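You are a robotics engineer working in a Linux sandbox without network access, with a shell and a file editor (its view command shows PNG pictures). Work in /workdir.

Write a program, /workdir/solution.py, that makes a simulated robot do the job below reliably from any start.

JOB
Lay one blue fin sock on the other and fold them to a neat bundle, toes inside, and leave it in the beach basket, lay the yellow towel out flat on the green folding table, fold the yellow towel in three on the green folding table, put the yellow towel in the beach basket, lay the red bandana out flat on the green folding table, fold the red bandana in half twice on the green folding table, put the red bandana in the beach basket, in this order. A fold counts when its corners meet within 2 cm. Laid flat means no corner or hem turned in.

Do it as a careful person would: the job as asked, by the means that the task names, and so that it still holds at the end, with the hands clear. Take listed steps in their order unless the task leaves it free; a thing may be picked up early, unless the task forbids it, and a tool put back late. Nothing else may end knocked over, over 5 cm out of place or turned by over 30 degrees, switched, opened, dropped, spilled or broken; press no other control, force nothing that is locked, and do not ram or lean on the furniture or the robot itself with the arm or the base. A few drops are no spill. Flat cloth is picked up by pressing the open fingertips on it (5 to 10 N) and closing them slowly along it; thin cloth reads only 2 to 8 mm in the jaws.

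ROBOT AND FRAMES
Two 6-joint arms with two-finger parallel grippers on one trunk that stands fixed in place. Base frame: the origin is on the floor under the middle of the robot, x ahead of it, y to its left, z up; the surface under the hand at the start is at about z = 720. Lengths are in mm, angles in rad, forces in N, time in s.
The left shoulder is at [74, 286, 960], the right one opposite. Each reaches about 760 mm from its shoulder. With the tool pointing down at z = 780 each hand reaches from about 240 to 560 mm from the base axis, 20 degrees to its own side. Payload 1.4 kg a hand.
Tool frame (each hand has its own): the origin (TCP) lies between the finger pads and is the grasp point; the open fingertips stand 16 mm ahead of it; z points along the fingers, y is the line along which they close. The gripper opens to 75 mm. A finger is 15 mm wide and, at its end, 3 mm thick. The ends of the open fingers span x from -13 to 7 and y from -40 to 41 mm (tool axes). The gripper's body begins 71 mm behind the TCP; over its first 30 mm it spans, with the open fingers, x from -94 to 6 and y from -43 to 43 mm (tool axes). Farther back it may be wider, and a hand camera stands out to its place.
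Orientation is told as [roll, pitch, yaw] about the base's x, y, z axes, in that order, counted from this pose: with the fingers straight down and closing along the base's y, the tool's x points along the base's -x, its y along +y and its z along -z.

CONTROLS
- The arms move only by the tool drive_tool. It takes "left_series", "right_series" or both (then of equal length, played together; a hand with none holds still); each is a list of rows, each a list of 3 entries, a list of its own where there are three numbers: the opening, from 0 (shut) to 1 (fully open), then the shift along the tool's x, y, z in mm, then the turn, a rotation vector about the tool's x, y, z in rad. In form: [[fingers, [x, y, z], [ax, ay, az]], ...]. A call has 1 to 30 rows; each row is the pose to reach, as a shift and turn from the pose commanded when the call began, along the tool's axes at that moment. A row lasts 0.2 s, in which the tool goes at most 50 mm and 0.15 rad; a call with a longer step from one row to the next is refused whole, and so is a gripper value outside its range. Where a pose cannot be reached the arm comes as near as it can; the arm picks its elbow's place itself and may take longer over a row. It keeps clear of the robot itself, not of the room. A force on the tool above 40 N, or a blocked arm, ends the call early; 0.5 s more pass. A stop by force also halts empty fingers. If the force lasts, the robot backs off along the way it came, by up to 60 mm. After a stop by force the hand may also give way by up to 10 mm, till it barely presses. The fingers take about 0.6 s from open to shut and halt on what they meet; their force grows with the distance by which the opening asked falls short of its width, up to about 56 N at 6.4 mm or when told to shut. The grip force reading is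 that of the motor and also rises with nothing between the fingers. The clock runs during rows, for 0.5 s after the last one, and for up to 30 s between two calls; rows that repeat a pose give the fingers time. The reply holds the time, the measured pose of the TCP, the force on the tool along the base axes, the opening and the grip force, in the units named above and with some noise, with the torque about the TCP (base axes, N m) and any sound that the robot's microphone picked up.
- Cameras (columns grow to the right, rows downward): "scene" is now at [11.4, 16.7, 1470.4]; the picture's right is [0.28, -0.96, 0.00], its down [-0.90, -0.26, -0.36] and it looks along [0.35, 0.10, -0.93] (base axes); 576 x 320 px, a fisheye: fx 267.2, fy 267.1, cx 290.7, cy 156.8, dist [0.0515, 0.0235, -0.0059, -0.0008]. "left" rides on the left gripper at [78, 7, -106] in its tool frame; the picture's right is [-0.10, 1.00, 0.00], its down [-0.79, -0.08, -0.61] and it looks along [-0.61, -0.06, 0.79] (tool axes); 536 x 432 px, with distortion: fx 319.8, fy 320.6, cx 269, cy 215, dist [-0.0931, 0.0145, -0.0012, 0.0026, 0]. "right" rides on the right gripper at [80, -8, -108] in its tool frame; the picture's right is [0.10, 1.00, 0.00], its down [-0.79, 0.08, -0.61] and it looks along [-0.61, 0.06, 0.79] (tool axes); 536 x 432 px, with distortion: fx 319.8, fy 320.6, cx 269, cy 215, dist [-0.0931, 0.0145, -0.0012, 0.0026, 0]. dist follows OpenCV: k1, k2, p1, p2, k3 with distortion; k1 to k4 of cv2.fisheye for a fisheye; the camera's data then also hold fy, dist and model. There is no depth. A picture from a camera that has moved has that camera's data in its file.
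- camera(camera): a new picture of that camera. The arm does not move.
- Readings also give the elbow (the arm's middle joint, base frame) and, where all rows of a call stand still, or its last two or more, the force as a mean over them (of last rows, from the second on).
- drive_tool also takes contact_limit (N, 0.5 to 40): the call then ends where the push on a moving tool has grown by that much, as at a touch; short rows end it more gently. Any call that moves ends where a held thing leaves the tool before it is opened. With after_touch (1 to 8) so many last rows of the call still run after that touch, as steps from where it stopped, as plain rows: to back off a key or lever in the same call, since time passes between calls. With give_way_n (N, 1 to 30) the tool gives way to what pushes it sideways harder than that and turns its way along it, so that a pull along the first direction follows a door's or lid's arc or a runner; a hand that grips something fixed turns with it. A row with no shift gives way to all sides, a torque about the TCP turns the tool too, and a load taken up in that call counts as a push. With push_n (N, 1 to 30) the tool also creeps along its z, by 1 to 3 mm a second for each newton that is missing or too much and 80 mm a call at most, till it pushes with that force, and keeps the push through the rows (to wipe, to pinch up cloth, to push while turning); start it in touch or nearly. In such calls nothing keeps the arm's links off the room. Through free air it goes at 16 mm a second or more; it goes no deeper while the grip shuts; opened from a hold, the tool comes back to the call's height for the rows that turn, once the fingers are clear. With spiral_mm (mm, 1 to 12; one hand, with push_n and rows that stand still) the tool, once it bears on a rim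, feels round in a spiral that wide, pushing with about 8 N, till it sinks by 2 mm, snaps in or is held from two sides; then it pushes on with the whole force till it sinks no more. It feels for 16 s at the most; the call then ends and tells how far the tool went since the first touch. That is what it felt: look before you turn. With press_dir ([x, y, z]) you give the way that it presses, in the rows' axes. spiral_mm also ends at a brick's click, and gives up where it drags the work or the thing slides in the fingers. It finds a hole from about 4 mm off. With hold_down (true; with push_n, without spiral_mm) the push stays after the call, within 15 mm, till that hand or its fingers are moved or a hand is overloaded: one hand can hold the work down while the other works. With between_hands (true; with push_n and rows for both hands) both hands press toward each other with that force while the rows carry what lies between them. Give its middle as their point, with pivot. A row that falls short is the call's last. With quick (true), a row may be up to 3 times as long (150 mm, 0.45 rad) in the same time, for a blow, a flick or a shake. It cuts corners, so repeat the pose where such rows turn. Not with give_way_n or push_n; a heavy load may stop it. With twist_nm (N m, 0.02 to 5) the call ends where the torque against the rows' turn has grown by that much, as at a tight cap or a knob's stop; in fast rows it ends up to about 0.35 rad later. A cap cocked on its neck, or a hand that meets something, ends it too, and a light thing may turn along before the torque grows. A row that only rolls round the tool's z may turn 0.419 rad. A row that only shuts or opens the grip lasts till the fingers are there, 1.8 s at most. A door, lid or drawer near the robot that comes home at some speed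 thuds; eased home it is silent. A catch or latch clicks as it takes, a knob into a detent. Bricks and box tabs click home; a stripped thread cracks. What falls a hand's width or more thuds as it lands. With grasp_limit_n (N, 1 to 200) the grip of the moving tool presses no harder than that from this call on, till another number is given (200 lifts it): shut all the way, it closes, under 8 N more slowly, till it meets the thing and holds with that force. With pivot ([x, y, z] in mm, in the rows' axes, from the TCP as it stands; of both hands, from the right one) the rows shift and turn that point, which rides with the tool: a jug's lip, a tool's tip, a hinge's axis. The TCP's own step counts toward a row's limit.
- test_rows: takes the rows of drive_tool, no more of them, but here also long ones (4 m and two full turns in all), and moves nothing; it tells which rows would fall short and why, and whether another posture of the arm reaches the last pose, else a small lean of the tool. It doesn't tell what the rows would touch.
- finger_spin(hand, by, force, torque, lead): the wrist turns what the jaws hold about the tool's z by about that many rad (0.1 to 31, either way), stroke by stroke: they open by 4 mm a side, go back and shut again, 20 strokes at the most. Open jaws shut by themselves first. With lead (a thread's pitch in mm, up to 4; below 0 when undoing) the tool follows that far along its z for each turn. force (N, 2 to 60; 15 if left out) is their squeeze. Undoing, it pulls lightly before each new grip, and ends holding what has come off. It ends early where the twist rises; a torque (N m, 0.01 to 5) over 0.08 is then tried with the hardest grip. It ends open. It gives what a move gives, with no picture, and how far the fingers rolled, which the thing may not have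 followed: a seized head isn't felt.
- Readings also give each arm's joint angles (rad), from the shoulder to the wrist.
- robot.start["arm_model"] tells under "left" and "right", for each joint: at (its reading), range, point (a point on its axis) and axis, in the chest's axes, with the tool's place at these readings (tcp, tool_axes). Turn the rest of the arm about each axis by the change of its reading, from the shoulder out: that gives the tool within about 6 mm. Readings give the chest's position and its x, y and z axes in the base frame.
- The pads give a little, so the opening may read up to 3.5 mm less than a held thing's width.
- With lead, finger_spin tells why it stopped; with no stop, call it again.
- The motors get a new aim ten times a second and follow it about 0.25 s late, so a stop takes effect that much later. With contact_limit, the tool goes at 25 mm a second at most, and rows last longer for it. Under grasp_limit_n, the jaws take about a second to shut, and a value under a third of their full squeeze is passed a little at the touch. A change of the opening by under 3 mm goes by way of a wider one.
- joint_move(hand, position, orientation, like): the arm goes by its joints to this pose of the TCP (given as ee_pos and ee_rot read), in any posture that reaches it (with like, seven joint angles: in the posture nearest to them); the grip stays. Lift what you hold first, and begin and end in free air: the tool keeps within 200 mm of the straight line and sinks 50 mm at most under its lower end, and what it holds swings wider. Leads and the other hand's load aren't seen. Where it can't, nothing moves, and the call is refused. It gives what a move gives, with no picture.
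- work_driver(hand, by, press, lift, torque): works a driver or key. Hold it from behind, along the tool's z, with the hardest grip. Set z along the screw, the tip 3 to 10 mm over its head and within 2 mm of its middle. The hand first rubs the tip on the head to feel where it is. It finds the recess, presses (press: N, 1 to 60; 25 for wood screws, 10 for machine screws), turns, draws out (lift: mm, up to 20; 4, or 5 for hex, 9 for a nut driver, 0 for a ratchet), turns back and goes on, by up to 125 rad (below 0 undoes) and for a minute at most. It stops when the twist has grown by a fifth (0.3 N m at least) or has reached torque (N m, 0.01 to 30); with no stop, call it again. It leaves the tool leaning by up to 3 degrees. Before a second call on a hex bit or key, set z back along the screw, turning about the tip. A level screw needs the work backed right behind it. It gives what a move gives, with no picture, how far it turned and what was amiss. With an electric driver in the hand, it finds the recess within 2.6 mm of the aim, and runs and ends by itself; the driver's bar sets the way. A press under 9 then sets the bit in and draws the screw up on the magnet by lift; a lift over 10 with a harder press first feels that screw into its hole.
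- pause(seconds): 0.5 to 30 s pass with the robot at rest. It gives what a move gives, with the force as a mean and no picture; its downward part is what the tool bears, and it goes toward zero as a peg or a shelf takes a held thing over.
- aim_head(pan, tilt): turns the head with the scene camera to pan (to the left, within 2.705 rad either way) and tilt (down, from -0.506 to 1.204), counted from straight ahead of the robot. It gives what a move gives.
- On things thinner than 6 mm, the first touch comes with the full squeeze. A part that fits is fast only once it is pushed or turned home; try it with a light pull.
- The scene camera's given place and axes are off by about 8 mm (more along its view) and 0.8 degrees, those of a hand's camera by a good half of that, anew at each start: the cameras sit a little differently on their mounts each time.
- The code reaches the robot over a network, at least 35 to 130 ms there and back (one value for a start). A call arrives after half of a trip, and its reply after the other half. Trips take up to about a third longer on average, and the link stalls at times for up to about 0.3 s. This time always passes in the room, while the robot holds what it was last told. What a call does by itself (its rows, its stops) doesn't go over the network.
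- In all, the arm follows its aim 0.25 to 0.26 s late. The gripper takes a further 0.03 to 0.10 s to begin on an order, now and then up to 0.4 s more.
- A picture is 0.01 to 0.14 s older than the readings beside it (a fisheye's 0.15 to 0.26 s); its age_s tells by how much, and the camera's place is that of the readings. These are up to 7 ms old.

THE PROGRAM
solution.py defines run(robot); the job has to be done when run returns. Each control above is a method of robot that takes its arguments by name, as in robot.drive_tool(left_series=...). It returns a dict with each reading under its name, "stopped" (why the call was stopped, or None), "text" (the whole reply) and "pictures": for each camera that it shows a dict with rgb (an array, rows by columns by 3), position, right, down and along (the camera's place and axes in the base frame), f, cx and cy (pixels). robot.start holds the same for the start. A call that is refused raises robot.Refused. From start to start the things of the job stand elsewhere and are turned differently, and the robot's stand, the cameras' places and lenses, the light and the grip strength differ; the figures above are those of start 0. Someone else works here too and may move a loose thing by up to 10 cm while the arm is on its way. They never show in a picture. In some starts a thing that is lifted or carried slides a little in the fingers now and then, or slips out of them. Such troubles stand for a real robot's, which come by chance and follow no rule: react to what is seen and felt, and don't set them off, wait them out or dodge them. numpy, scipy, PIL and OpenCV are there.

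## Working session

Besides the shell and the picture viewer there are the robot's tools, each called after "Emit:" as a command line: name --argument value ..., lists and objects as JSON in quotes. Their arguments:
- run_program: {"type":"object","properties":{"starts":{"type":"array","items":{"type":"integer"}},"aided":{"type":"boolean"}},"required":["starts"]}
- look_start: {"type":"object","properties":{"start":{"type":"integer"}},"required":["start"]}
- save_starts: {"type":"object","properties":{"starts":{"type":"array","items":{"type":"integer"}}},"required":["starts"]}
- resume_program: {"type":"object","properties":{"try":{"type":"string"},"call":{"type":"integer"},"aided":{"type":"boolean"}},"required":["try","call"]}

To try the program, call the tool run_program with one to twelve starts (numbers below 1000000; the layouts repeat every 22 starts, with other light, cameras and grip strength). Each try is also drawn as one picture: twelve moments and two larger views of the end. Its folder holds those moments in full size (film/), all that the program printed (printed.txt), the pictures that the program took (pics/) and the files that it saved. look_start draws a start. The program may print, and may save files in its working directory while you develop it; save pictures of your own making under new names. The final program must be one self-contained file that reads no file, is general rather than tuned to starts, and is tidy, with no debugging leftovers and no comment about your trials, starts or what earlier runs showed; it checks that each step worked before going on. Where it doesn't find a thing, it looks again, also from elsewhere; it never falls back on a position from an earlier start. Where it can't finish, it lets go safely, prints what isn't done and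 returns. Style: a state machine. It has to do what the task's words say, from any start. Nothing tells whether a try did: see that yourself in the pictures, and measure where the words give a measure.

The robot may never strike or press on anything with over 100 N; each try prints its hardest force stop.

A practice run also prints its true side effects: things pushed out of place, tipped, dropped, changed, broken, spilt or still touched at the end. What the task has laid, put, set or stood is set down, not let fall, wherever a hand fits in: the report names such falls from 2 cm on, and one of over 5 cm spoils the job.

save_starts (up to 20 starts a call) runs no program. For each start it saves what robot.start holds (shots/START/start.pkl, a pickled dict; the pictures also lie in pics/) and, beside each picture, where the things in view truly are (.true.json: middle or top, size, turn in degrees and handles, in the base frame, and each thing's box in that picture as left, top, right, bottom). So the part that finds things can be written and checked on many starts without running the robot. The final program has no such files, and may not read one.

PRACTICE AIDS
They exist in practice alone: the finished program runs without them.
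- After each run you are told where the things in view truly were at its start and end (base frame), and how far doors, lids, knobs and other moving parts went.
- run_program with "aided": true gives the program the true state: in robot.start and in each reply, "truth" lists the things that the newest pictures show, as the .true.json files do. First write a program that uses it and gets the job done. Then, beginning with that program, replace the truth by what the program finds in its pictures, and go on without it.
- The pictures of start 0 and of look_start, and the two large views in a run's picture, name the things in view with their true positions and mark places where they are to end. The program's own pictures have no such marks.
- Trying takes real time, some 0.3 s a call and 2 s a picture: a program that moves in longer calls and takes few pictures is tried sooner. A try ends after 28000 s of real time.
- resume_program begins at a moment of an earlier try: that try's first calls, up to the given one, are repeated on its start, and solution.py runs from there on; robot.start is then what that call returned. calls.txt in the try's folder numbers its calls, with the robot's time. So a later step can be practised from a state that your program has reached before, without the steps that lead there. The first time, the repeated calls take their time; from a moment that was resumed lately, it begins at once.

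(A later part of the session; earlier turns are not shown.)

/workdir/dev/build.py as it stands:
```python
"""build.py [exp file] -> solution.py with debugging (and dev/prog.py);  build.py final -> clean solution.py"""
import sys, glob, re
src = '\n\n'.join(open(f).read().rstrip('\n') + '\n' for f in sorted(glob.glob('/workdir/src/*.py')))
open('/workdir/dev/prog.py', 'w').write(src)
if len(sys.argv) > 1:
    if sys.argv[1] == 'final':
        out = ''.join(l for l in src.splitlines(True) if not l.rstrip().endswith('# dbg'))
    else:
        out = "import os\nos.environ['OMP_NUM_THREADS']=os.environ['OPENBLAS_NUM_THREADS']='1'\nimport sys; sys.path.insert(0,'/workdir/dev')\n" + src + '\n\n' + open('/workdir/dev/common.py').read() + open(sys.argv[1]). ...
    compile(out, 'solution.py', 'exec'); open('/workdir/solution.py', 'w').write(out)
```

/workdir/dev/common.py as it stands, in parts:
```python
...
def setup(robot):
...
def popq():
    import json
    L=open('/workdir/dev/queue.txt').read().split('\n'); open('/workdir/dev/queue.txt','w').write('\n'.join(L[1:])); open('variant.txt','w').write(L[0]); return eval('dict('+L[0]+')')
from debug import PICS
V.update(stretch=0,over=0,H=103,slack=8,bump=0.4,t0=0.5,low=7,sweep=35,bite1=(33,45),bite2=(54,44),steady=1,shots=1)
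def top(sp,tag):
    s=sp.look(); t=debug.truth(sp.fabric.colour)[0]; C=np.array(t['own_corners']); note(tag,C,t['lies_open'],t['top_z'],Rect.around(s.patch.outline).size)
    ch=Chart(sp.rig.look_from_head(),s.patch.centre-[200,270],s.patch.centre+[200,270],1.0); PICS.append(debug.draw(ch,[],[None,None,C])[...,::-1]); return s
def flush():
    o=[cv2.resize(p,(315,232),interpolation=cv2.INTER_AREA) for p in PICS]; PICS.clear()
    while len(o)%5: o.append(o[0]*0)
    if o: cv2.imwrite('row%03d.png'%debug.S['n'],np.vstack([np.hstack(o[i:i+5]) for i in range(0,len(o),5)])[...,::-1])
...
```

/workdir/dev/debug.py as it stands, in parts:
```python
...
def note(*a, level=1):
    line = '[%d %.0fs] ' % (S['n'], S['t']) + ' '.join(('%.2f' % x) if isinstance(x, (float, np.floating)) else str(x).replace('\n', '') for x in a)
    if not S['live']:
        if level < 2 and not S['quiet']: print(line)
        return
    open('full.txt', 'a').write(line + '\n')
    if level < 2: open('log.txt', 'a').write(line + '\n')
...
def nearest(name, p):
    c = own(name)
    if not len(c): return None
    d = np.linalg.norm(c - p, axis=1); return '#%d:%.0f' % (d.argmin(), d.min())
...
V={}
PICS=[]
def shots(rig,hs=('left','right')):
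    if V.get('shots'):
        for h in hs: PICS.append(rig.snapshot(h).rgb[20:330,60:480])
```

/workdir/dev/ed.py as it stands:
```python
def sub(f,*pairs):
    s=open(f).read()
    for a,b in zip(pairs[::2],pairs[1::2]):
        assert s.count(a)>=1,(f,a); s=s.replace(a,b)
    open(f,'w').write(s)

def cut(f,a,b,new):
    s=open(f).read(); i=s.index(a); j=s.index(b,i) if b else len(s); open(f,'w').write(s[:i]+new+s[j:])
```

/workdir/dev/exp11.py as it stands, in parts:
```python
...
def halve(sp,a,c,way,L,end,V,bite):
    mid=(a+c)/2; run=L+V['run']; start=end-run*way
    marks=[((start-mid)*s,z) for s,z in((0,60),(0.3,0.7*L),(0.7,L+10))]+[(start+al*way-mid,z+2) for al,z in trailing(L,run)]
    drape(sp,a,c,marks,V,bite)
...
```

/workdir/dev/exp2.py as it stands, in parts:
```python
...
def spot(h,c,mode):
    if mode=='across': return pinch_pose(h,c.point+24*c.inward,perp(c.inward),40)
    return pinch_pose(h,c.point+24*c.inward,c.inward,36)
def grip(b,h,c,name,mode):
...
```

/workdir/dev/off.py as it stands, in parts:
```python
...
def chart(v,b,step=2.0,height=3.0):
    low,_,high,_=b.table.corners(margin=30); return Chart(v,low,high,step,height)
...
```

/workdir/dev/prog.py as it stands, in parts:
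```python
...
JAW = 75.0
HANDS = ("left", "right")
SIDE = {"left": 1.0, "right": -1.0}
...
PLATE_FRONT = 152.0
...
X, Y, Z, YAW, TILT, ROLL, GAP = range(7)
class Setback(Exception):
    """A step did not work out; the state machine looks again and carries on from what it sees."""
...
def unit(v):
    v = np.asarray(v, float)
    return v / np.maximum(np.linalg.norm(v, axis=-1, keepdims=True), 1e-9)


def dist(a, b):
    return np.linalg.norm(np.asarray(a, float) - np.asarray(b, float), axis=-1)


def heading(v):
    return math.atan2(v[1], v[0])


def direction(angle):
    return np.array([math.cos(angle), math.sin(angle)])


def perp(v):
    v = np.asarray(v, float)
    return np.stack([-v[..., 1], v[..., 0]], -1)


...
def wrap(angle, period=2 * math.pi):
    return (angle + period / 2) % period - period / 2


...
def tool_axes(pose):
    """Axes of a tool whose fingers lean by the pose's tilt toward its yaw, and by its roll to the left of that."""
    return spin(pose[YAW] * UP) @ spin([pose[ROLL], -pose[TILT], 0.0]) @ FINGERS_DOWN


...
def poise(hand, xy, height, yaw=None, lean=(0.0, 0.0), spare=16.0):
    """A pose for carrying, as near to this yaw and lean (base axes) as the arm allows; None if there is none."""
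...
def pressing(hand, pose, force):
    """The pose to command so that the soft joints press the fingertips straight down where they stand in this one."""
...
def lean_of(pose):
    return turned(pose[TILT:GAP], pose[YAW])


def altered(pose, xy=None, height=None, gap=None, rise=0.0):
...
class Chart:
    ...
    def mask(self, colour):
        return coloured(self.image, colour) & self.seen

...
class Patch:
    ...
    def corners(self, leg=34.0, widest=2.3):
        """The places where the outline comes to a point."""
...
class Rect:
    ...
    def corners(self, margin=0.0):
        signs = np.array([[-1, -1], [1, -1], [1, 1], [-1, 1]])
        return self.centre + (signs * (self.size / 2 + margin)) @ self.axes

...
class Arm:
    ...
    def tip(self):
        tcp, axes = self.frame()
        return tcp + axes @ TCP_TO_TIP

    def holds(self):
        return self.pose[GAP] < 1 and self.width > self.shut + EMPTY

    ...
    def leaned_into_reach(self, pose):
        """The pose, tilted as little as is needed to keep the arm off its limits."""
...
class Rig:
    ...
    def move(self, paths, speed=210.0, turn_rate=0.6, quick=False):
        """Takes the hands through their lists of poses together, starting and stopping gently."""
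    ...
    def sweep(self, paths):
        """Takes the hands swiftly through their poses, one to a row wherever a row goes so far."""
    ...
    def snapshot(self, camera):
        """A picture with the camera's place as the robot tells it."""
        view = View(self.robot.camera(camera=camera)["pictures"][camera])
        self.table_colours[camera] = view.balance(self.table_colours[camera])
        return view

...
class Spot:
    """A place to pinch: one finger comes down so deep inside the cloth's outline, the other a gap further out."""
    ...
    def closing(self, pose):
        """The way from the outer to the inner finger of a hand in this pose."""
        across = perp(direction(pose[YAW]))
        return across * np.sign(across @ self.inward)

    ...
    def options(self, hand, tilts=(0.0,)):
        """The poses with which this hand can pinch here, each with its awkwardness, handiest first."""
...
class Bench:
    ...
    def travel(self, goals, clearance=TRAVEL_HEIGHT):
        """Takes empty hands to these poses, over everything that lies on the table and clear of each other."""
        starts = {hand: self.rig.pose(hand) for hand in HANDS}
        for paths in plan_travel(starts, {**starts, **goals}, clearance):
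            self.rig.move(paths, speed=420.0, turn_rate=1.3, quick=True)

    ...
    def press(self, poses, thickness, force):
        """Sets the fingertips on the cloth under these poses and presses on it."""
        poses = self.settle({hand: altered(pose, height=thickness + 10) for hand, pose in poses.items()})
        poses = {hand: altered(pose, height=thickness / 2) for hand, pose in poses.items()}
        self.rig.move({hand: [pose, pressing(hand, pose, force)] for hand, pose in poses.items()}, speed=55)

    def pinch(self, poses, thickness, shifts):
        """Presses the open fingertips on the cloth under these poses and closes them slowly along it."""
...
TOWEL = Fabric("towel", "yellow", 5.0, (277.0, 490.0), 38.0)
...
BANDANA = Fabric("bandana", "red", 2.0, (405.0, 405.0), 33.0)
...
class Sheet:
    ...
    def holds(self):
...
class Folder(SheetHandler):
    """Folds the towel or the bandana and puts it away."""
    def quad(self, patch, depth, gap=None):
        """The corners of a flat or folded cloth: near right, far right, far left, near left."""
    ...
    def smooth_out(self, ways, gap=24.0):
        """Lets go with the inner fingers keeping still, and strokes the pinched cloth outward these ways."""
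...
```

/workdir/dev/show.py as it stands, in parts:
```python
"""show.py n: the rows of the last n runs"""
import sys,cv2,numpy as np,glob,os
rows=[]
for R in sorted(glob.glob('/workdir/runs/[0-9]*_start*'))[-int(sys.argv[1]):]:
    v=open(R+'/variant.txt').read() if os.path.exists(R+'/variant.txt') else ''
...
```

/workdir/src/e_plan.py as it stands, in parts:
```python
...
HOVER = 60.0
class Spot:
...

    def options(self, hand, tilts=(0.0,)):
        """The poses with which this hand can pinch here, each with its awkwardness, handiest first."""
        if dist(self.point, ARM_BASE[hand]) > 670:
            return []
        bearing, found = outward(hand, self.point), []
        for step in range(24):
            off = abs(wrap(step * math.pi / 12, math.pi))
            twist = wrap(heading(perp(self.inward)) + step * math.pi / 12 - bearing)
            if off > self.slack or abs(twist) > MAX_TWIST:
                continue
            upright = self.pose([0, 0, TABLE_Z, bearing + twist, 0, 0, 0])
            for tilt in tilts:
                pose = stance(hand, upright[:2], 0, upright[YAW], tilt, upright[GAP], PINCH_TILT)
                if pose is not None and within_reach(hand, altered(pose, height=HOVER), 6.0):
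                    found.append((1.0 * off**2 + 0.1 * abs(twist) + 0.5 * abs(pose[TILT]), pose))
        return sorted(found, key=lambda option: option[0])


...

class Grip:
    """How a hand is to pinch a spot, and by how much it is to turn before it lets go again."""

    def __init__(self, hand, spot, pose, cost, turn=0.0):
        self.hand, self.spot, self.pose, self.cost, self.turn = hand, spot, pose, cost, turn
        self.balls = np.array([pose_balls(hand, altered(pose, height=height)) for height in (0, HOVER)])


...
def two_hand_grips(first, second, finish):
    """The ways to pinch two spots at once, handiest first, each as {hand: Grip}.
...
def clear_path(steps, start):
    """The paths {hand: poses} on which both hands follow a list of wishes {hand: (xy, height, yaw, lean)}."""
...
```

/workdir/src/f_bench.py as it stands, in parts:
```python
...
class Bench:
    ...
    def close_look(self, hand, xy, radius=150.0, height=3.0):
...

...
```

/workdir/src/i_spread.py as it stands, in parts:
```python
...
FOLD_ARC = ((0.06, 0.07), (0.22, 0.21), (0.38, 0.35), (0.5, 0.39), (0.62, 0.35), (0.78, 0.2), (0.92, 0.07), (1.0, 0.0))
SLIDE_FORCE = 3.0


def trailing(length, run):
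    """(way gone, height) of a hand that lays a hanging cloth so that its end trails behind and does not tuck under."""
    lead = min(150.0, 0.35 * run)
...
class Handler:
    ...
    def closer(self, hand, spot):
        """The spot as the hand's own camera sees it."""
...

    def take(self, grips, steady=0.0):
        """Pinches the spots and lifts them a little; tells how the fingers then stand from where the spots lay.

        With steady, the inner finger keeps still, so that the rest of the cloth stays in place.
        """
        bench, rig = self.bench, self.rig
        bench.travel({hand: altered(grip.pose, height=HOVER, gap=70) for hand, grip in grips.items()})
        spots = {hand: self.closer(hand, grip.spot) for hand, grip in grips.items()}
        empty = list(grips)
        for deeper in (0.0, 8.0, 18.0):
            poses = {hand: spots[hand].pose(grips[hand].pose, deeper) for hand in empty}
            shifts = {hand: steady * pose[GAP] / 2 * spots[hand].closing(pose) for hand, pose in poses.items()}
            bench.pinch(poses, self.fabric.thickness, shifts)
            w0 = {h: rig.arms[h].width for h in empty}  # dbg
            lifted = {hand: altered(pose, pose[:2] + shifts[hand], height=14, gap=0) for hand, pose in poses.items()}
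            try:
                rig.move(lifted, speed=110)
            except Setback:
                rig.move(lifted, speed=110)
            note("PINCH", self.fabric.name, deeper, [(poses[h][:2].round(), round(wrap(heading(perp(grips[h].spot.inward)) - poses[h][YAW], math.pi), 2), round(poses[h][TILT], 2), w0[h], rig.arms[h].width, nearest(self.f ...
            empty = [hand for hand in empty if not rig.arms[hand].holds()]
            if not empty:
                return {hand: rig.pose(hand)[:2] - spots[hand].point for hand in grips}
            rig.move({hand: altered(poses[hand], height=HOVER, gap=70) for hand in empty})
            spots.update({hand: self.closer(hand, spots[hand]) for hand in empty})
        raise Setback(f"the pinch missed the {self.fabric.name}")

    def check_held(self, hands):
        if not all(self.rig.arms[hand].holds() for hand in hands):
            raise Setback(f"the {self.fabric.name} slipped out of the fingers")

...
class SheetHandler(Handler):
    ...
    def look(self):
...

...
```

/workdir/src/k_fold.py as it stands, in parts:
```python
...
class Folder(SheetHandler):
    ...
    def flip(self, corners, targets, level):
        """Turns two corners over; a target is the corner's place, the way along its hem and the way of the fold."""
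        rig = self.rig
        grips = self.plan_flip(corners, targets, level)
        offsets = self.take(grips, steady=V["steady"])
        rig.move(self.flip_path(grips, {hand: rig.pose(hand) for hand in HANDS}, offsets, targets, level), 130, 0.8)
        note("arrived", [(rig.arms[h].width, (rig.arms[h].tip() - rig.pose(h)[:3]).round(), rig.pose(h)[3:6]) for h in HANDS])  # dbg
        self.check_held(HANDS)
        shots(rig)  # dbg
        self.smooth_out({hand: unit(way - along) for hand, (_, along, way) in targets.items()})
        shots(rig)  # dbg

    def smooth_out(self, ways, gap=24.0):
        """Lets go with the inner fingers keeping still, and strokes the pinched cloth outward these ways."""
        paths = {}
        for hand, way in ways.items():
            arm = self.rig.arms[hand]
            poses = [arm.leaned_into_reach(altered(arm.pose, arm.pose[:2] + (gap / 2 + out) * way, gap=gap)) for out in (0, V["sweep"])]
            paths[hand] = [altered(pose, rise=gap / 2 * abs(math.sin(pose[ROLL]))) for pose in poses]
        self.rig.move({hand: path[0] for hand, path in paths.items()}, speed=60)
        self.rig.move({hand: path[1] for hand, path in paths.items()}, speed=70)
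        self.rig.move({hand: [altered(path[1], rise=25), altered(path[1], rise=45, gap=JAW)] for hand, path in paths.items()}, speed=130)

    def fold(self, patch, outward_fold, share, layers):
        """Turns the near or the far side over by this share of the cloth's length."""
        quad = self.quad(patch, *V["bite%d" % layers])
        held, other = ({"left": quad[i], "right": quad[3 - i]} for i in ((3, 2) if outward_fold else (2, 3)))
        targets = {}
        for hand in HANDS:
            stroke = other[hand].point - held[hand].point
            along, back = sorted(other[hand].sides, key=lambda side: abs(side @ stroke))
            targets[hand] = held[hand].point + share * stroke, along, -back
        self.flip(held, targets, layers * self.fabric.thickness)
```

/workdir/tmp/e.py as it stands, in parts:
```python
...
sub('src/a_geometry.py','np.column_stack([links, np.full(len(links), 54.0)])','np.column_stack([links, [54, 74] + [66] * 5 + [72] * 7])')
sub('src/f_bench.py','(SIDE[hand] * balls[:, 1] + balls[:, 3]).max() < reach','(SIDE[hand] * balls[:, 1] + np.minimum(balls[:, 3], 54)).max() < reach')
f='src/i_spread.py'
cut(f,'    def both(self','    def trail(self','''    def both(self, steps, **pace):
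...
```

View /workdir/tmp/a.png

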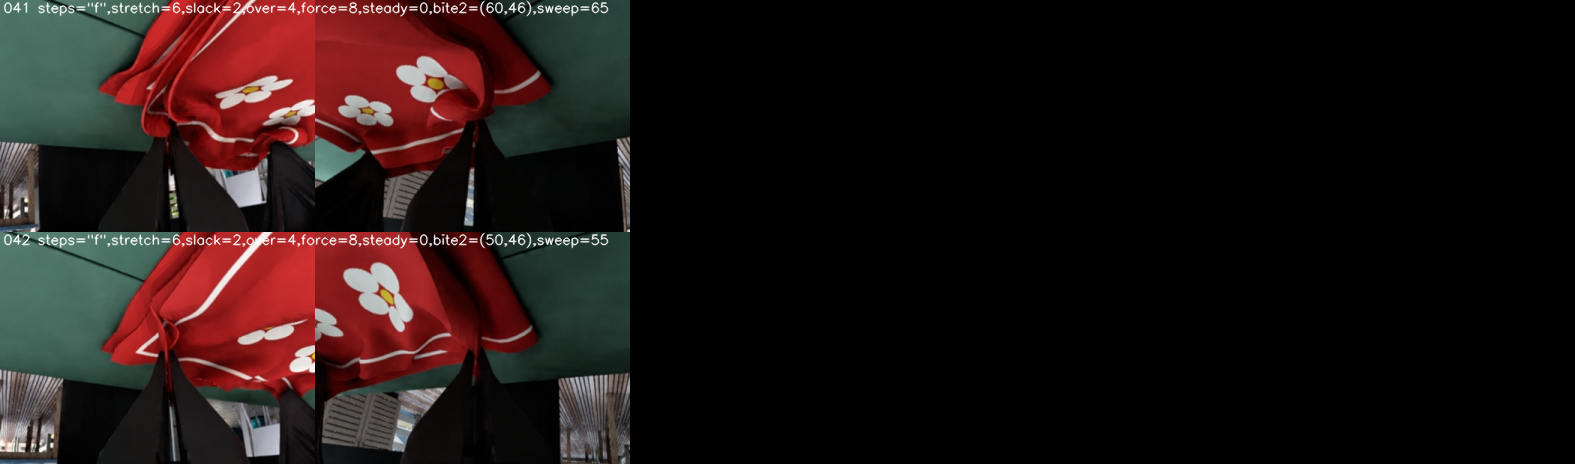

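```bash
cd /workdir && python3 - <<'E'
import sys; sys.path.insert(0,'/workdir/dev')
from ed import *
sub('src/i_spread.py','''        empty = list(grips)
''','''        empty, bites = list(grips), {}
''','''            w0 = {h:''','''            bites.update({hand: (spots[hand].depth + deeper) * spots[hand].inward for hand in empty})
            w0 = {h:''','return {hand: rig.pose(hand)[:2] - spots[hand].point for hand in grips}','return bites','tells how the fingers then stand from where the spots lay','tells how far inside each spot the cloth is held')
sub('src/e_plan.py','''class Grip:
    """How a hand''','''class Ridge(Spot):
    """A place amid a cloth where both fingers come down on it and push all its layers up into a ridge."""

    def __init__(self, centre, across, gap):
        super().__init__(centre, across, gap / 2, slack=0.1, gap=gap)

    def sighted(self, patches):
        return self.point if any(dist(patch.chart.grid[patch.mask], self.point).min() < 25 for patch in patches) else None

    def pose(self, like, deeper=0.0):
        return altered(like, self.point, gap=min(JAW, self.gap + deeper))


class Grip:
    """How a hand''')
open('dev/exp16.py','w').write('''def halve(sp,s):
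    b=sp.bench; rig=b.rig; q=[c.point for c in sp.quad(s.patch,30)]; l,r=(q[2]+q[3])/2,(q[0]+q[1])/2; n=unit(l-r); e=-perp(n)
    L=(dist(q[0],q[1])+dist(q[2],q[3]))/4-V['gap']/2+3
    G=next(two_hand_grips(Ridge(l-V['inset']*n,e,V['gap']),Ridge(r+V['inset']*n,e,V['gap']),lambda a,c:[(a.point,0),(c.point,0)]))
    sp.take(G); P={h:rig.pose(h) for h in HANDS}; e=e*V['dir']
    def path(marks): return clear_path([{h:(p[:2]+m[0]*e+SIDE[h]*n*V['stretch'],m[1],p[YAW],lean_of(p)-e*(m[2] if len(m)>2 else 0)) for h,p in P.items()} for m in marks],{h:rig.pose(h) for h in HANDS})
    x0=V['x0']; rig.move(path([(0,0.5*L),(0,L+10),(x0,L+V['clear'])]),speed=150); shots(rig,['left']); note('HANG',L,rig.arms['left'].tip(),corners(sp.fabric.colour))
    rig.sweep(path([(x0+a,z*L+V['clear']*z) for a,z in V['marks']]))
    a=x0+V['marks'][-1][0]+V['drag']; rig.move(path([(a-15,22,V['roll']/2),(a,10,V['roll'])]),speed=120); shots(rig,['left']); note([rig.arms[h].width for h in HANDS])
    sp.smooth_out({h:e for h in HANDS}); shots(rig)
def experiment(robot):
    V.update(force=8,gap=50,inset=22,dir=-1,x0=-70,clear=18,marks=[(-70,1),(-150,1),(-100,0.62),(-30,0.22)],drag=60,roll=0.0,sweep=30); V.update(popq())
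    b=setup(robot); sp=Folder(b,BANDANA)
    try: halve(sp,sp.look()); top(sp,'HALVED')
    finally: flush()
''')
E
printf 'x0=30\nx0=30\n' > dev/queue.txt; python3 dev/build.py dev/exp16.py
```

```text
(no output)
```

Emit:
resume_program --try "037_start4" --call 179 --aided true

```text
start 4: the program ran to its end; ended at 355 s after 30 calls; force stops 0; side effects: none; picture: runs/043_start4/film.png
truly, at the start (base frame, mm): beach basket top [562.0, -427.0, 724.0], turned -94.0 degrees; blue fin sock middle [380.0, 26.0, 723.0], its own corners (two of the hem, then the upper outer ends) [[229.0, 134.0, 726.0], [343.0, -50.0, 722.0], [566.0, -33.0, 723.0], [556.0, 42.0, 726.0]], the middle of its top edge [359.0, 47.0, 722.0], 100% lying open; blue fin sock middle [375.0, -151.0, 723.0], its own corners (two of the hem, then the upper outer ends) [[254.0, -9.0, 726.0], [320.0, -215.0, 722.0], [541.0, -253.0, 723.0], [549.0, -178.0, 726.0]], the middle of its top edge [359.0, -125.0, 722.0], 100% lying open; yellow towel middle [327.0, 296.0, 741.0], its own corners [[275.0, 336.0, 723.0], [360.0, 420.0, 724.0], [409.0, 360.0, 731.0], [205.0, 237.0, 723.0]], 26% lying open; green folding table top [500.0, -40.0, 720.0], turned -90.0 degrees; red bandana middle [604.0, 299.0, 749.0], its own corners [[623.0, 312.0, 721.0], [528.0, 172.0, 731.0], [669.0, 329.0, 733.0], [685.0, 436.0, 721.0]], 15% lying open
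truly, at the end (base frame, mm): beach basket top [562.0, -427.0, 724.0], turned -94.0 degrees; blue fin sock middle [716.0, -429.0, 746.0], its own corners (two of the hem, then the upper outer ends) [[760.0, -400.0, 741.0], [696.0, -472.0, 725.0], [719.0, -440.0, 738.0], [727.0, -450.0, 735.0]], the middle of its top edge [709.0, -433.0, 775.0], 32% lying open; blue fin sock middle [256.0, -555.0, 735.0], its own corners (two of the hem, then the upper outer ends) [[265.0, -566.0, 744.0], [192.0, -518.0, 721.0], [296.0, -562.0, 722.0], [285.0, -588.0, 722.0]], the middle of its top edge [249.0, -555.0, 748.0], 46% lying open; yellow towel middle [332.0, 473.0, 746.0], its own corners [[328.0, 457.0, 722.0], [332.0, 566.0, 721.0], [338.0, 540.0, 759.0], [275.0, 392.0, 723.0]], 21% lying open; green folding table top [500.0, -40.0, 720.0], turned -90.0 degrees; red bandana middle [461.0, -43.0, 734.0], its own corners [[494.0, 38.0, 728.0], [557.0, 46.0, 721.0], [532.0, 73.0, 721.0], [428.0, -44.0, 722.0]], 24% lying open; beach basket middle [562.0, -427.0, 740.0], turned -94.0 degrees
```

Emit:
resume_program --try "034_start4" --call 126 --aided true

```text
start 4: the program ran to its end; ended at 277 s after 28 calls; force stops 0; side effects: none; picture: runs/044_start4/film.png
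truly, at the start (base frame, mm): beach basket top [562.0, -427.0, 724.0], turned -94.0 degrees; blue fin sock middle [380.0, 26.0, 723.0], its own corners (two of the hem, then the upper outer ends) [[229.0, 134.0, 726.0], [343.0, -50.0, 722.0], [566.0, -33.0, 723.0], [556.0, 42.0, 726.0]], the middle of its top edge [359.0, 47.0, 722.0], 100% lying open; blue fin sock middle [375.0, -151.0, 723.0], its own corners (two of the hem, then the upper outer ends) [[254.0, -9.0, 726.0], [320.0, -215.0, 722.0], [541.0, -253.0, 723.0], [549.0, -178.0, 726.0]], the middle of its top edge [359.0, -125.0, 722.0], 100% lying open; yellow towel middle [327.0, 296.0, 741.0], its own corners [[275.0, 336.0, 723.0], [360.0, 420.0, 724.0], [409.0, 360.0, 731.0], [205.0, 237.0, 723.0]], 26% lying open; green folding table top [500.0, -40.0, 720.0], turned -90.0 degrees; red bandana middle [604.0, 299.0, 749.0], its own corners [[623.0, 312.0, 721.0], [528.0, 172.0, 731.0], [669.0, 329.0, 733.0], [685.0, 436.0, 721.0]], 15% lying open
truly, at the end (base frame, mm): beach basket top [562.0, -427.0, 724.0], turned -94.0 degrees; blue fin sock middle [716.0, -429.0, 746.0], its own corners (two of the hem, then the upper outer ends) [[760.0, -400.0, 741.0], [696.0, -472.0, 725.0], [719.0, -440.0, 738.0], [727.0, -450.0, 735.0]], the middle of its top edge [709.0, -433.0, 775.0], 32% lying open; blue fin sock middle [256.0, -555.0, 735.0], its own corners (two of the hem, then the upper outer ends) [[265.0, -566.0, 744.0], [192.0, -518.0, 721.0], [296.0, -562.0, 722.0], [285.0, -588.0, 722.0]], the middle of its top edge [249.0, -555.0, 748.0], 46% lying open; yellow towel middle [332.0, 473.0, 746.0], its own corners [[328.0, 457.0, 722.0], [332.0, 566.0, 721.0], [338.0, 540.0, 759.0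], [275.0, 392.0, 723.0]], 21% lying open; green folding table top [500.0, -40.0, 720.0], turned -90.0 degrees; red bandana middle [470.0, 3.0, 724.0], its own corners [[541.0, 208.0, 721.0], [566.0, 199.0, 721.0], [543.0, -203.0, 721.0], [503.0, -198.0, 721.0]], 47% lying open; beach basket middle [562.0, -427.0, 740.0], turned -94.0 degrees
```

```bash
cd /workdir; python3 dev/show.py 2 1
```

```text
043_start4 x0=30
[14 336s] PINCH bandana 0.00 [[435 78] -0.0 0.4 2.8 2.4 #1:183 [429 -85] -0.0 0.4 2.5 2.5 #1:234]
[16 338s] HANG 187.99 [405.03 78.32 924.6 ] [[478 49 733] [462 60 745] [396 81 734] [385 -8 721]]
[19 341s] [2.5 2.8]
[28 354s] HALVED [[494 38 728] [557 46 721] [532 73 721] [428 -44 722]] 0.24 773.00 [210.56 255.01]
[30 355s] real 93.20
044_start4 x0=30
[13 261s] PINCH bandana 0.00 [[447 189] -0.0 0.0 2.5 2.5 #1:176 [442 -183] 0.0 0.0 2.7 2.7 #3:186]
[15 264s] HANG 184.48 [417.43 190.44 920.65] [[398 204 730] [404 197 737] [421 -203 731] [404 -198 730]]
[18 267s] [2.5 2.7]
[26 276s] HALVED [[541 208 721] [566 199 721] [543 -203 721] [503 -198 721]] 0.47 744.00 [210.72 428.86]
[28 277s] real 97.67
```

View /workdir/tmp/a.png

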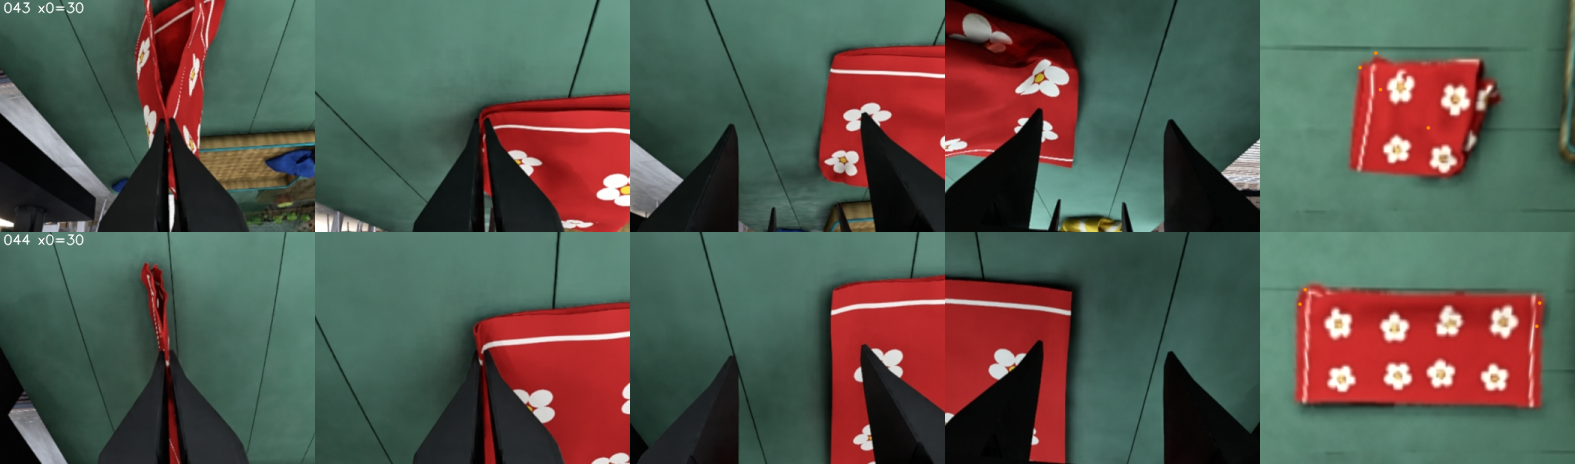

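```bash
cd /workdir && cat > dev/exp17.py <<'E'
def experiment(robot):
    V.update(prep=0,n=4); V.update(popq())
    b=setup(robot); rig=b.rig; sp=Folder(b,BANDANA); h=V['h']
    try:
        if V['prep']:
            s=sp.look(); c=s.patch.centre; path=[altered(poise(h,c+k*np.array([150,40]),2,0.0),gap=70) for k in np.linspace(0,1,5)]
            b.travel({h:altered(path[0],height=60)}); b.press({h:path[0]},6,3); rig.move({h:[pressing(h,p,3) for p in path]},speed=80); rig.move({h:altered(path[-1],height=60)}); note('READY')
        rig.snapshot(h); inw=unit(V['inw'])
        for clear,depth,steady,force,roll,tilt in V['list']:
            C=corners('red')[:V['n']]; c=C[C[:,2].argmin(),:2]; V['force']=force; spot=Spot(c,inw,depth,0.1,gap=depth+clear)
            p=spot.options(h,(tilt,))[0][1]; cl=spot.closing(p); p[ROLL]+=roll*np.sign(cl@perp(direction(p[YAW])))
            b.travel({h:altered(p,height=40)},clearance=40); sh=steady*p[GAP]/2*cl
            b.pinch({h:p},2,{h:sh}); w=rig.arms[h].width; L=altered(p,p[:2]+sh,gap=0)
            try: rig.move({h:altered(L,p[:2]+(p[GAP]/2+8)*cl,height=45)},speed=130)
            except Setback as e: note(e)
            shots(rig,[h]); note((clear,depth,steady,force,roll,p[TILT]),w,rig.arms[h].width,C[:,2]-720,corners('red')[:V['n'],2]-720)
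            rig.move({h:altered(L,p[:2]+p[GAP]/2*cl,7)},speed=130); sp.smooth_out({h:-inw}); shots(rig,[h]); note('  ',corners('red')[:V['n'],:2]-c)
    finally: flush()
E
printf 'prep=1,h="right",inw=(1,1),sweep=45,list=[(12,48,1,8,0.05,0),(12,48,1,8,0.1,0),(12,48,1,8,0.05,0.5),(12,48,0,8,0.05,0),(12,48,1,8,0,0)]\nn=2,h="left",inw=(-1,-1),sweep=40,list=[(12,45,1,8,0.05,0),(12,45,1,8,0.1,0.5),(12,45,1,8,0.05,0.5),(12,45,0,8,0.05,0.5),(12,45,1,8,0,0)]\n' > dev/queue.txt; python3 dev/build.py dev/exp17.py; python3 - <<'E'
import sys; sys.path.insert(0,'/workdir/dev')
from prog import *
A=tool_axes(np.array([0,0,0,0,0,0.1,0])); print(A@[0,25,0])
E
```

```text
[ 0.   24.88  2.5 ]
```

Emit:
resume_program --try "035_start4" --call 181 --aided true

```text
start 4: the program ran to its end; ended at 413 s after 67 calls; force stops 0; side effects: none; picture: runs/045_start4/film.png
truly, at the start (base frame, mm): beach basket top [562.0, -427.0, 724.0], turned -94.0 degrees; blue fin sock middle [380.0, 26.0, 723.0], its own corners (two of the hem, then the upper outer ends) [[229.0, 134.0, 726.0], [343.0, -50.0, 722.0], [566.0, -33.0, 723.0], [556.0, 42.0, 726.0]], the middle of its top edge [359.0, 47.0, 722.0], 100% lying open; blue fin sock middle [375.0, -151.0, 723.0], its own corners (two of the hem, then the upper outer ends) [[254.0, -9.0, 726.0], [320.0, -215.0, 722.0], [541.0, -253.0, 723.0], [549.0, -178.0, 726.0]], the middle of its top edge [359.0, -125.0, 722.0], 100% lying open; yellow towel middle [327.0, 296.0, 741.0], its own corners [[275.0, 336.0, 723.0], [360.0, 420.0, 724.0], [409.0, 360.0, 731.0], [205.0, 237.0, 723.0]], 26% lying open; green folding table top [500.0, -40.0, 720.0], turned -90.0 degrees; red bandana middle [604.0, 299.0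, 749.0], its own corners [[623.0, 312.0, 721.0], [528.0, 172.0, 731.0], [669.0, 329.0, 733.0], [685.0, 436.0, 721.0]], 15% lying open
truly, at the end (base frame, mm): blue fin sock middle [716.0, -429.0, 746.0], its own corners (two of the hem, then the upper outer ends) [[760.0, -400.0, 741.0], [696.0, -472.0, 725.0], [719.0, -440.0, 738.0], [727.0, -450.0, 735.0]], the middle of its top edge [709.0, -433.0, 775.0], 32% lying open; blue fin sock middle [256.0, -555.0, 735.0], its own corners (two of the hem, then the upper outer ends) [[265.0, -566.0, 744.0], [192.0, -518.0, 721.0], [296.0, -562.0, 722.0], [285.0, -588.0, 722.0]], the middle of its top edge [249.0, -555.0, 748.0], 46% lying open; yellow towel middle [332.0, 473.0, 746.0], its own corners [[328.0, 457.0, 722.0], [332.0, 566.0, 721.0], [338.0, 540.0, 759.0], [275.0, 392.0, 723.0]], 21% lying open; green folding table top [500.0, -40.0, 720.0], turned -90.0 degrees; red bandana middle [379.0, -44.0, 724.0], its own corners [[284.0, -138.0, 721.0], [276.0, -124.0, 725.0], [285.0, -144.0, 721.0], [288.0, -144.0, 724.0]], 27% lying open; beach basket middle [562.0, -427.0, 740.0], turned -94.0 degrees
```

Emit:
resume_program --try "037_start4" --call 179 --aided true

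```text
start 4: the program ran to its end; ended at 379 s after 48 calls; force stops 0; side effects: none; picture: runs/046_start4/film.png
truly, at the start (base frame, mm): beach basket top [562.0, -427.0, 724.0], turned -94.0 degrees; blue fin sock middle [380.0, 26.0, 723.0], its own corners (two of the hem, then the upper outer ends) [[229.0, 134.0, 726.0], [343.0, -50.0, 722.0], [566.0, -33.0, 723.0], [556.0, 42.0, 726.0]], the middle of its top edge [359.0, 47.0, 722.0], 100% lying open; blue fin sock middle [375.0, -151.0, 723.0], its own corners (two of the hem, then the upper outer ends) [[254.0, -9.0, 726.0], [320.0, -215.0, 722.0], [541.0, -253.0, 723.0], [549.0, -178.0, 726.0]], the middle of its top edge [359.0, -125.0, 722.0], 100% lying open; yellow towel middle [327.0, 296.0, 741.0], its own corners [[275.0, 336.0, 723.0], [360.0, 420.0, 724.0], [409.0, 360.0, 731.0], [205.0, 237.0, 723.0]], 26% lying open; green folding table top [500.0, -40.0, 720.0], turned -90.0 degrees; red bandana middle [604.0, 299.0, 749.0], its own corners [[623.0, 312.0, 721.0], [528.0, 172.0, 731.0], [669.0, 329.0, 733.0], [685.0, 436.0, 721.0]], 15% lying open
truly, at the end (base frame, mm): beach basket top [562.0, -427.0, 724.0], turned -94.0 degrees; blue fin sock middle [716.0, -429.0, 746.0], its own corners (two of the hem, then the upper outer ends) [[760.0, -400.0, 741.0], [696.0, -472.0, 725.0], [719.0, -440.0, 738.0], [727.0, -450.0, 735.0]], the middle of its top edge [709.0, -433.0, 775.0], 32% lying open; blue fin sock middle [256.0, -555.0, 735.0], its own corners (two of the hem, then the upper outer ends) [[265.0, -566.0, 744.0], [192.0, -518.0, 721.0], [296.0, -562.0, 722.0], [285.0, -588.0, 722.0]], the middle of its top edge [249.0, -555.0, 748.0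], 46% lying open; yellow towel middle [332.0, 473.0, 746.0], its own corners [[328.0, 457.0, 722.0], [332.0, 566.0, 721.0], [338.0, 540.0, 759.0], [275.0, 392.0, 723.0]], 21% lying open; green folding table top [500.0, -40.0, 720.0], turned -90.0 degrees; red bandana middle [470.0, 10.0, 723.0], its own corners [[659.0, 102.0, 729.0], [651.0, 76.0, 752.0], [278.0, 115.0, 730.0], [272.0, 121.0, 722.0]], 50% lying open; beach basket middle [562.0, -427.0, 740.0], turned -94.0 degrees
```

```bash
cd /workdir; python3 dev/show.py 2 0.9
```

```text
045_start4 prep=1,h="right",inw=(1,1),sweep=45,list=[(12,48,1,8,0.05,0),(12,48,1,8,0.1,0),(12,48,1,8,0.05,0.5),(12,48,0,8,0.05,0),(12,48,1,8,0,0)]
[11 336s] READY
[18 344s] 12 48 1 8 0.05 0.0 3.50 3.10 [1 14 9 17] [1 59 49 67]
[23 349s] [[-6 -9] [-11 11] [-2 -9] [-3 -7]]
[29 357s] 12 48 1 8 0.1 0.0 2.90 2.70 [1 10 3 12] [48 56 41 73]
[34 363s] [[-7 -4] [0 17] [-3 -5] [-4 -3]]
[40 370s] 12 48 1 8 0.05 0.5 2.70 2.70 [1 5 5 8] [1 5 45 53]
[45 376s] [[-31 -26] [-37 -7] [-27 -26] [-20 -21]]
[51 394s] 12 48 0 8 0.05 0.0 3.60 3.40 [1 8 3 10] [1 61 45 54]
[56 400s] [[-28 -21] [-36 -5] [-27 -25] [-20 -21]]
[62 407s] 12 48 1 8 0 0.0 2.90 2.90 [1 9 1 5] [1 14 41 52]
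[67 413s] [[-8 -5] [-16 9] [-7 -11] [-4 -11]]
[67 413s] real 318.25
046_start4 n=2,h="left",inw=(-1,-1),sweep=40,list=[(12,45,1,8,0.05,0),(12,45,1,8,0.1,0.5),(12,45,1,8,0.05,0.5),(12,45,0,8,0.05,0.5),(12,45,1,8,0,0)]
[10 325s] 12 45 1 8 0.05 0.6000000000000001 2.30 2.30 [1 14] [34 58]
[15 331s] [[2 -2] [2 -25]]
[21 340s] 12 45 1 8 0.1 0.6 2.40 2.40 [1 16] [36 67]
[26 345s] [[-12 -3] [-4 -19]]
[32 354s] 12 45 1 8 0.05 0.6 3.40 3.40 [6 27] [40 71]
[37 359s] [[10 3] [13 -13]]
[43 374s] 12 45 0 8 0.05 0.6 4.50 4.40 [4 29] [42 64]
[48 379s] [[21 13] [13 -13]]
[48 379s] Traceback most recent call last: | File "solution.py" line 1908 in run | try: experimentrobot | | File "solution.py" line 1952 in experiment | p=spot.optionshtilt[0][1]; cl=spot.closingp; p[ROLL]+=roll*np.signcl@perpdirectionp[YAW] | | IndexError: li
[48 379s] real 180.78
```

View /workdir/tmp/a.png

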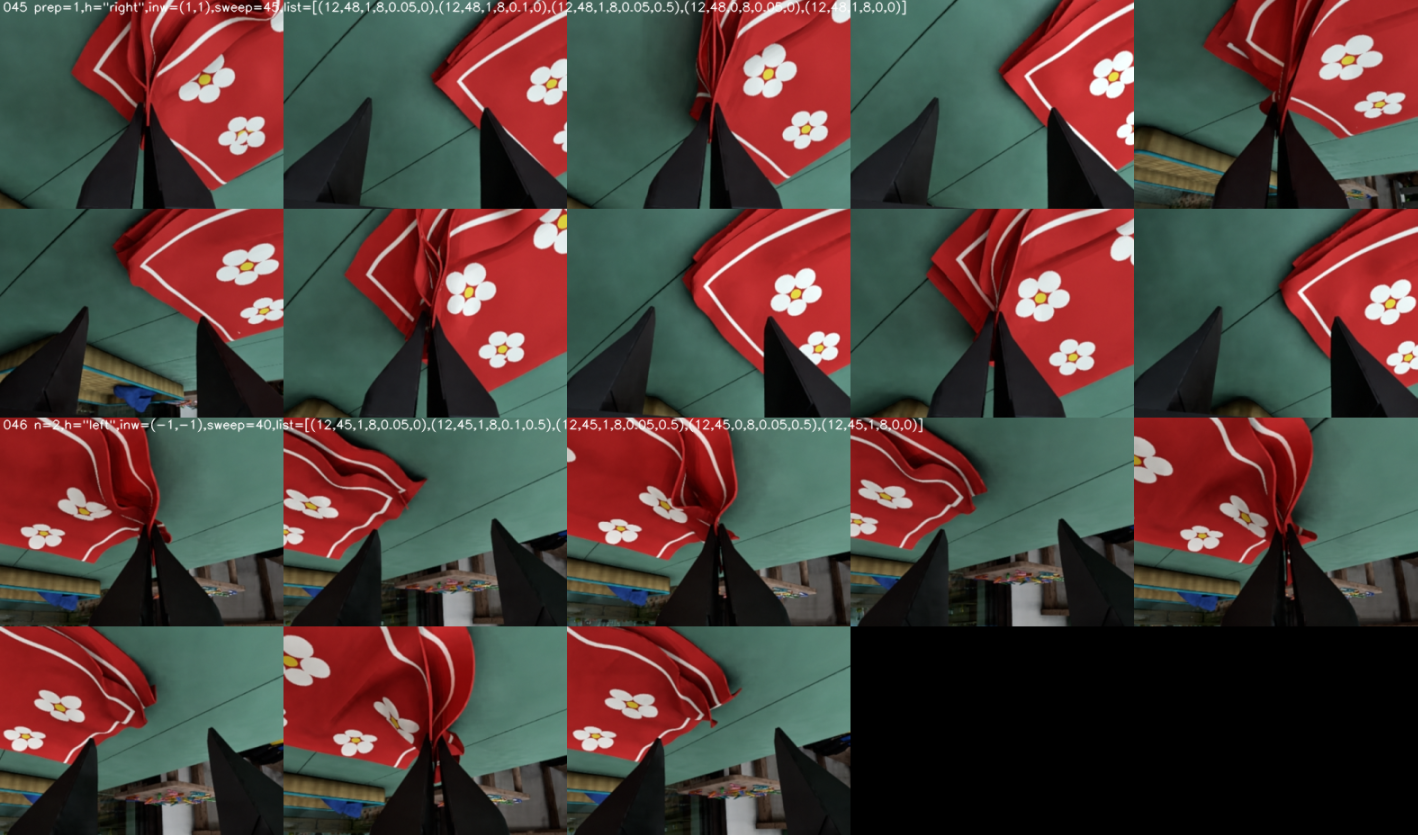

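```bash
cd /workdir && python3 - <<'E'
import sys; sys.path.insert(0,'/workdir/dev')
from ed import *
cut('src/e_plan.py','class Ridge','class Grip:','')
cut('src/e_plan.py','    def pose(self, like','    def options(','''    def pose(self, like, deeper=0.0, dip=0.0):
        """The pinch's pose for a hand that is turned like this one, rolled by dip onto its outer finger."""
        gap, closing = min(JAW, self.gap + deeper), self.closing(like)
        pose = altered(like, self.point + (self.depth + deeper) * self.inward - gap / 2 * closing, gap=gap)
        pose[ROLL] += dip * (closing @ perp(direction(pose[YAW])))
        return pose

''')
cut('src/i_spread.py','    def take(self','    def check_held','''    def left_behind(self, hand, spot):
        """Whether a layer of cloth still lies at the spot that this hand has lifted."""
        chart = self.bench.close_look(hand, spot.point, radius=40.0)
        offsets = chart.grid - spot.point
        tip = (abs(offsets @ spot.inward - 12) < 8) & (abs(offsets @ perp(spot.inward)) < 8) & chart.seen
        note("  behind", hand, tip.sum(), (chart.mask(self.fabric.colour) & tip).sum())  # dbg
        return (chart.mask(self.fabric.colour) & tip).sum() > 0.35 * max(tip.sum(), 60)

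    def take(self, grips, steady=0.0, layered=False):
        """Pinches the spots and lifts them a little; tells how far inside each spot the cloth is held.

        With steady, the inner finger keeps still, so that the rest of the cloth stays in place.
        With layered, the pinch is repeated until it has the lowest layer too.
        """
        bench, rig = self.bench, self.rig
        bench.travel({hand: altered(grip.pose, height=HOVER, gap=70) for hand, grip in grips.items()})
        spots, bites = {hand: grip.spot for hand, grip in grips.items()}, {}
        for deeper, dip in LAYER_TRIES if layered else PINCH_TRIES:
            spots = {hand: self.closer(hand, spot) for hand, spot in spots.items()}
            poses = {hand: spot.pose(grips[hand].pose, deeper, dip) for hand, spot in spots.items()}
            halves = {hand: pose[GAP] / 2 * spots[hand].closing(pose) for hand, pose in poses.items()}
            bites.update({hand: (spot.depth + deeper) * spot.inward for hand, spot in spots.items()})
            bench.pinch(poses, self.fabric.thickness, {hand: steady * half for hand, half in halves.items()})
            w0 = {h: rig.arms[h].width for h in spots}  # dbg
            lifted = {hand: altered(pose, pose[:2] + (steady + 0.3 * layered) * halves[hand], 45 if layered else 14, gap=0)
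                      for hand, pose in poses.items()}
            try:
                rig.move(lifted, speed=110)
            except Setback:
                rig.move(lifted, speed=110)
            note("PINCH", self.fabric.name, deeper, dip, [(poses[h][:2].round(), round(wrap(heading(perp(grips[h].spot.inward)) - poses[h][YAW], math.pi), 2), round(poses[h][TILT], 2), w0[h], rig.arms[h].width, nearest(self.fabric.colour, rig.arms[h].tip())) for h in spots])  # dbg
            partial = [hand for hand in spots if layered and rig.arms[hand].holds() and self.left_behind(hand, spots[hand])]
            if partial:
                shots(rig, partial)  # dbg
                rig.move({hand: altered(lifted[hand], poses[hand][:2] + halves[hand], 9 + self.fabric.thickness)
                          for hand in partial}, speed=110)
                bench.smooth_out({hand: -spots[hand].inward for hand in partial})
            spots = {hand: spot for hand, spot in spots.items() if not rig.arms[hand].holds()}
            if not spots:
                return bites
            rig.move({hand: altered(poses[hand], height=HOVER, gap=70) for hand in spots})
        raise Setback(f"the pinch missed the {self.fabric.name}")

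''')
sub('src/i_spread.py','SLIDE_FORCE = 3.0\n','''SLIDE_FORCE = 3.0
# How much deeper each try of a pinch goes, and how far the hand rolls onto its outer finger for it.
PINCH_TRIES = ((0.0, 0.04), (8.0, 0.09), (18.0, 0.0))
LAYER_TRIES = ((0.0, 0.11), (0.0, 0.17), (6.0, 0.08), (10.0, 0.14), (10.0, 0.22))
''')
cut('src/k_fold.py','    def smooth_out','    def fold(','')
sub('src/k_fold.py','self.smooth_out','self.bench.smooth_out','self.take(grips, steady=V["steady"])','self.take(grips, V["steady"], level > self.fabric.thickness)')
open('src/f_bench.py','a').write('''
    def smooth_out(self, ways, gap=24.0):
        """Lets go with the inner fingers keeping still, and strokes the pinched cloth outward these ways."""
        paths = {}
        for hand, way in ways.items():
            arm = self.rig.arms[hand]
            places = [np.maximum(arm.pose[:2] + (gap / 2 + out) * way, [PLATE_FRONT + 62, -math.inf]) for out in (0, V["sweep"])]
            poses = [arm.leaned_into_reach(altered(arm.pose, place, gap=gap)) for place in places]
            paths[hand] = [altered(pose, rise=gap / 2 * abs(math.sin(pose[ROLL]))) for pose in poses]
        self.rig.move({hand: path[0] for hand, path in paths.items()}, speed=60)
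        self.rig.move({hand: path[1] for hand, path in paths.items()}, speed=70)
        self.rig.move({hand: [altered(path[1], rise=25), altered(path[1], rise=45, gap=JAW)] for hand, path in paths.items()}, speed=130)
''')
sub('dev/common.py','bite2=(54,44)','bite2=(44,56)')
open('dev/exp18.py','w').write('''def sling(sp,s):
    b=sp.bench; rig=b.rig; q=sp.quad(s.patch,V['bite']); col=sp.fabric.colour
    if V['mode']=='diag': S=q[0],q[2]
    else:
        l,r=(q[2].point+q[3].point)/2,(q[0].point+q[1].point)/2; S=Spot(l,r-l,V['bite'],0.1),Spot(r,l-r,V['bite'],0.1)
    G=next(two_hand_grips(*S,lambda a,c:[(a.point,0),(c.point,0)])); B=sp.take(G,1.0,True); pin={h:G[h].spot.point+B[h] for h in HANDS}
    mid=(pin['left']+pin['right'])/2; span=dist(*pin.values()); lean={h:lean_of(rig.pose(h)) for h in HANDS}
    def path(marks): return clear_path([{h:(mid+np.array(o)+k*(pin[h]-mid),z,G[h].pose[YAW],lean[h]+(1-k)*V['lean']*unit(mid-pin[h])) for h in HANDS} for o,k,z in marks],{h:rig.pose(h) for h in HANDS})
    k=V['k']; sag=span/2*math.sqrt(1-k*k); o=np.array(V['to'])
    rig.move(path([(0*o,(1+k)/2,0.6*sag+10),(0*o,k,sag+10),(0*o,k,sag+80)]),speed=120); shots(rig); PICS.append(rig.snapshot('scene').rgb[110:250,195:385]); note('HANG',rig.arms['left'].tip(),sag,corners(col))
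    rig.move(path([(o,k,sag+80),(o,k,sag),(o,(1+k)/2+0.05,0.55*sag+5),(o,1,8+V['level'])]),speed=120); shots(rig)
    b.smooth_out({h:-G[h].spot.inward for h in HANDS}); shots(rig)
def experiment(robot):
    V.update(force=8,bite=46,mode='diag',k=0.62,lean=0.6,to=(60,40),level=4,fab='B'); V.update(popq())
    b=setup(robot); sp=Folder(b,BANDANA if V['fab']=='B' else TOWEL)
    try: sling(sp,sp.look()); top(sp,'SLUNG')
    finally: flush()
''')
E
printf 'sweep=40\n' > dev/queue.txt; python3 dev/build.py dev/exp18.py
```

```text
(no output)
```

Emit:
resume_program --try "045_start4" --call 248 --aided true

```text
start 4: the program ran to its end; ended at 445 s after 32 calls; force stops 0; side effects: none; picture: runs/047_start4/film.png
truly, at the start (base frame, mm): beach basket top [562.0, -427.0, 724.0], turned -94.0 degrees; blue fin sock middle [380.0, 26.0, 723.0], its own corners (two of the hem, then the upper outer ends) [[229.0, 134.0, 726.0], [343.0, -50.0, 722.0], [566.0, -33.0, 723.0], [556.0, 42.0, 726.0]], the middle of its top edge [359.0, 47.0, 722.0], 100% lying open; blue fin sock middle [375.0, -151.0, 723.0], its own corners (two of the hem, then the upper outer ends) [[254.0, -9.0, 726.0], [320.0, -215.0, 722.0], [541.0, -253.0, 723.0], [549.0, -178.0, 726.0]], the middle of its top edge [359.0, -125.0, 722.0], 100% lying open; yellow towel middle [327.0, 296.0, 741.0], its own corners [[275.0, 336.0, 723.0], [360.0, 420.0, 724.0], [409.0, 360.0, 731.0], [205.0, 237.0, 723.0]], 26% lying open; green folding table top [500.0, -40.0, 720.0], turned -90.0 degrees; red bandana middle [604.0, 299.0, 749.0], its own corners [[623.0, 312.0, 721.0], [528.0, 172.0, 731.0], [669.0, 329.0, 733.0], [685.0, 436.0, 721.0]], 15% lying open
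truly, at the end (base frame, mm): beach basket top [562.0, -427.0, 724.0], turned -94.0 degrees; blue fin sock middle [716.0, -429.0, 746.0], its own corners (two of the hem, then the upper outer ends) [[760.0, -400.0, 741.0], [696.0, -472.0, 725.0], [719.0, -440.0, 738.0], [727.0, -450.0, 735.0]], the middle of its top edge [709.0, -433.0, 775.0], 32% lying open; blue fin sock middle [256.0, -555.0, 735.0], its own corners (two of the hem, then the upper outer ends) [[265.0, -566.0, 744.0], [192.0, -518.0, 721.0], [296.0, -562.0, 722.0], [285.0, -588.0, 722.0]], the middle of its top edge [249.0, -555.0, 748.0], 46% lying open; yellow towel middle [332.0, 473.0, 746.0], its own corners [[328.0, 457.0, 722.0], [332.0, 566.0, 721.0], [338.0, 540.0, 759.0], [275.0, 392.0, 723.0]], 21% lying open; green folding table top [500.0, -40.0, 720.0], turned -90.0 degrees; red bandana middle [489.0, 7.0, 727.0], its own corners [[413.0, -99.0, 721.0], [404.0, -85.0, 724.0], [415.0, -106.0, 721.0], [383.0, -91.0, 721.0]], 25% lying open; beach basket middle [562.0, -427.0, 740.0], turned -94.0 degrees
```

```bash
cd /workdir; python3 dev/show.py 1 1
```

```text
047_start4 sweep=40
[13 429s] PINCH bandana 0.00 0.11 [[478 48] 0.0 0.1 8.2 3.4 #3:198 [287 -132] 0.0 0.0 2.2 2.2 #3:15]
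[14 429s] behind left 254 0
[15 429s] behind right 254 6
[19 431s] HANG [427.72 3.52 873.31] 81.51 [[347 -129 721] [338 -114 725] [350 -135 721] [342 -101 874]]
[30 443s] SLUNG [[413 -99 721] [404 -85 724] [415 -106 721] [383 -91 721]] 0.25 752.00 [242.47 219.05]
[32 444s] real 292.71
```

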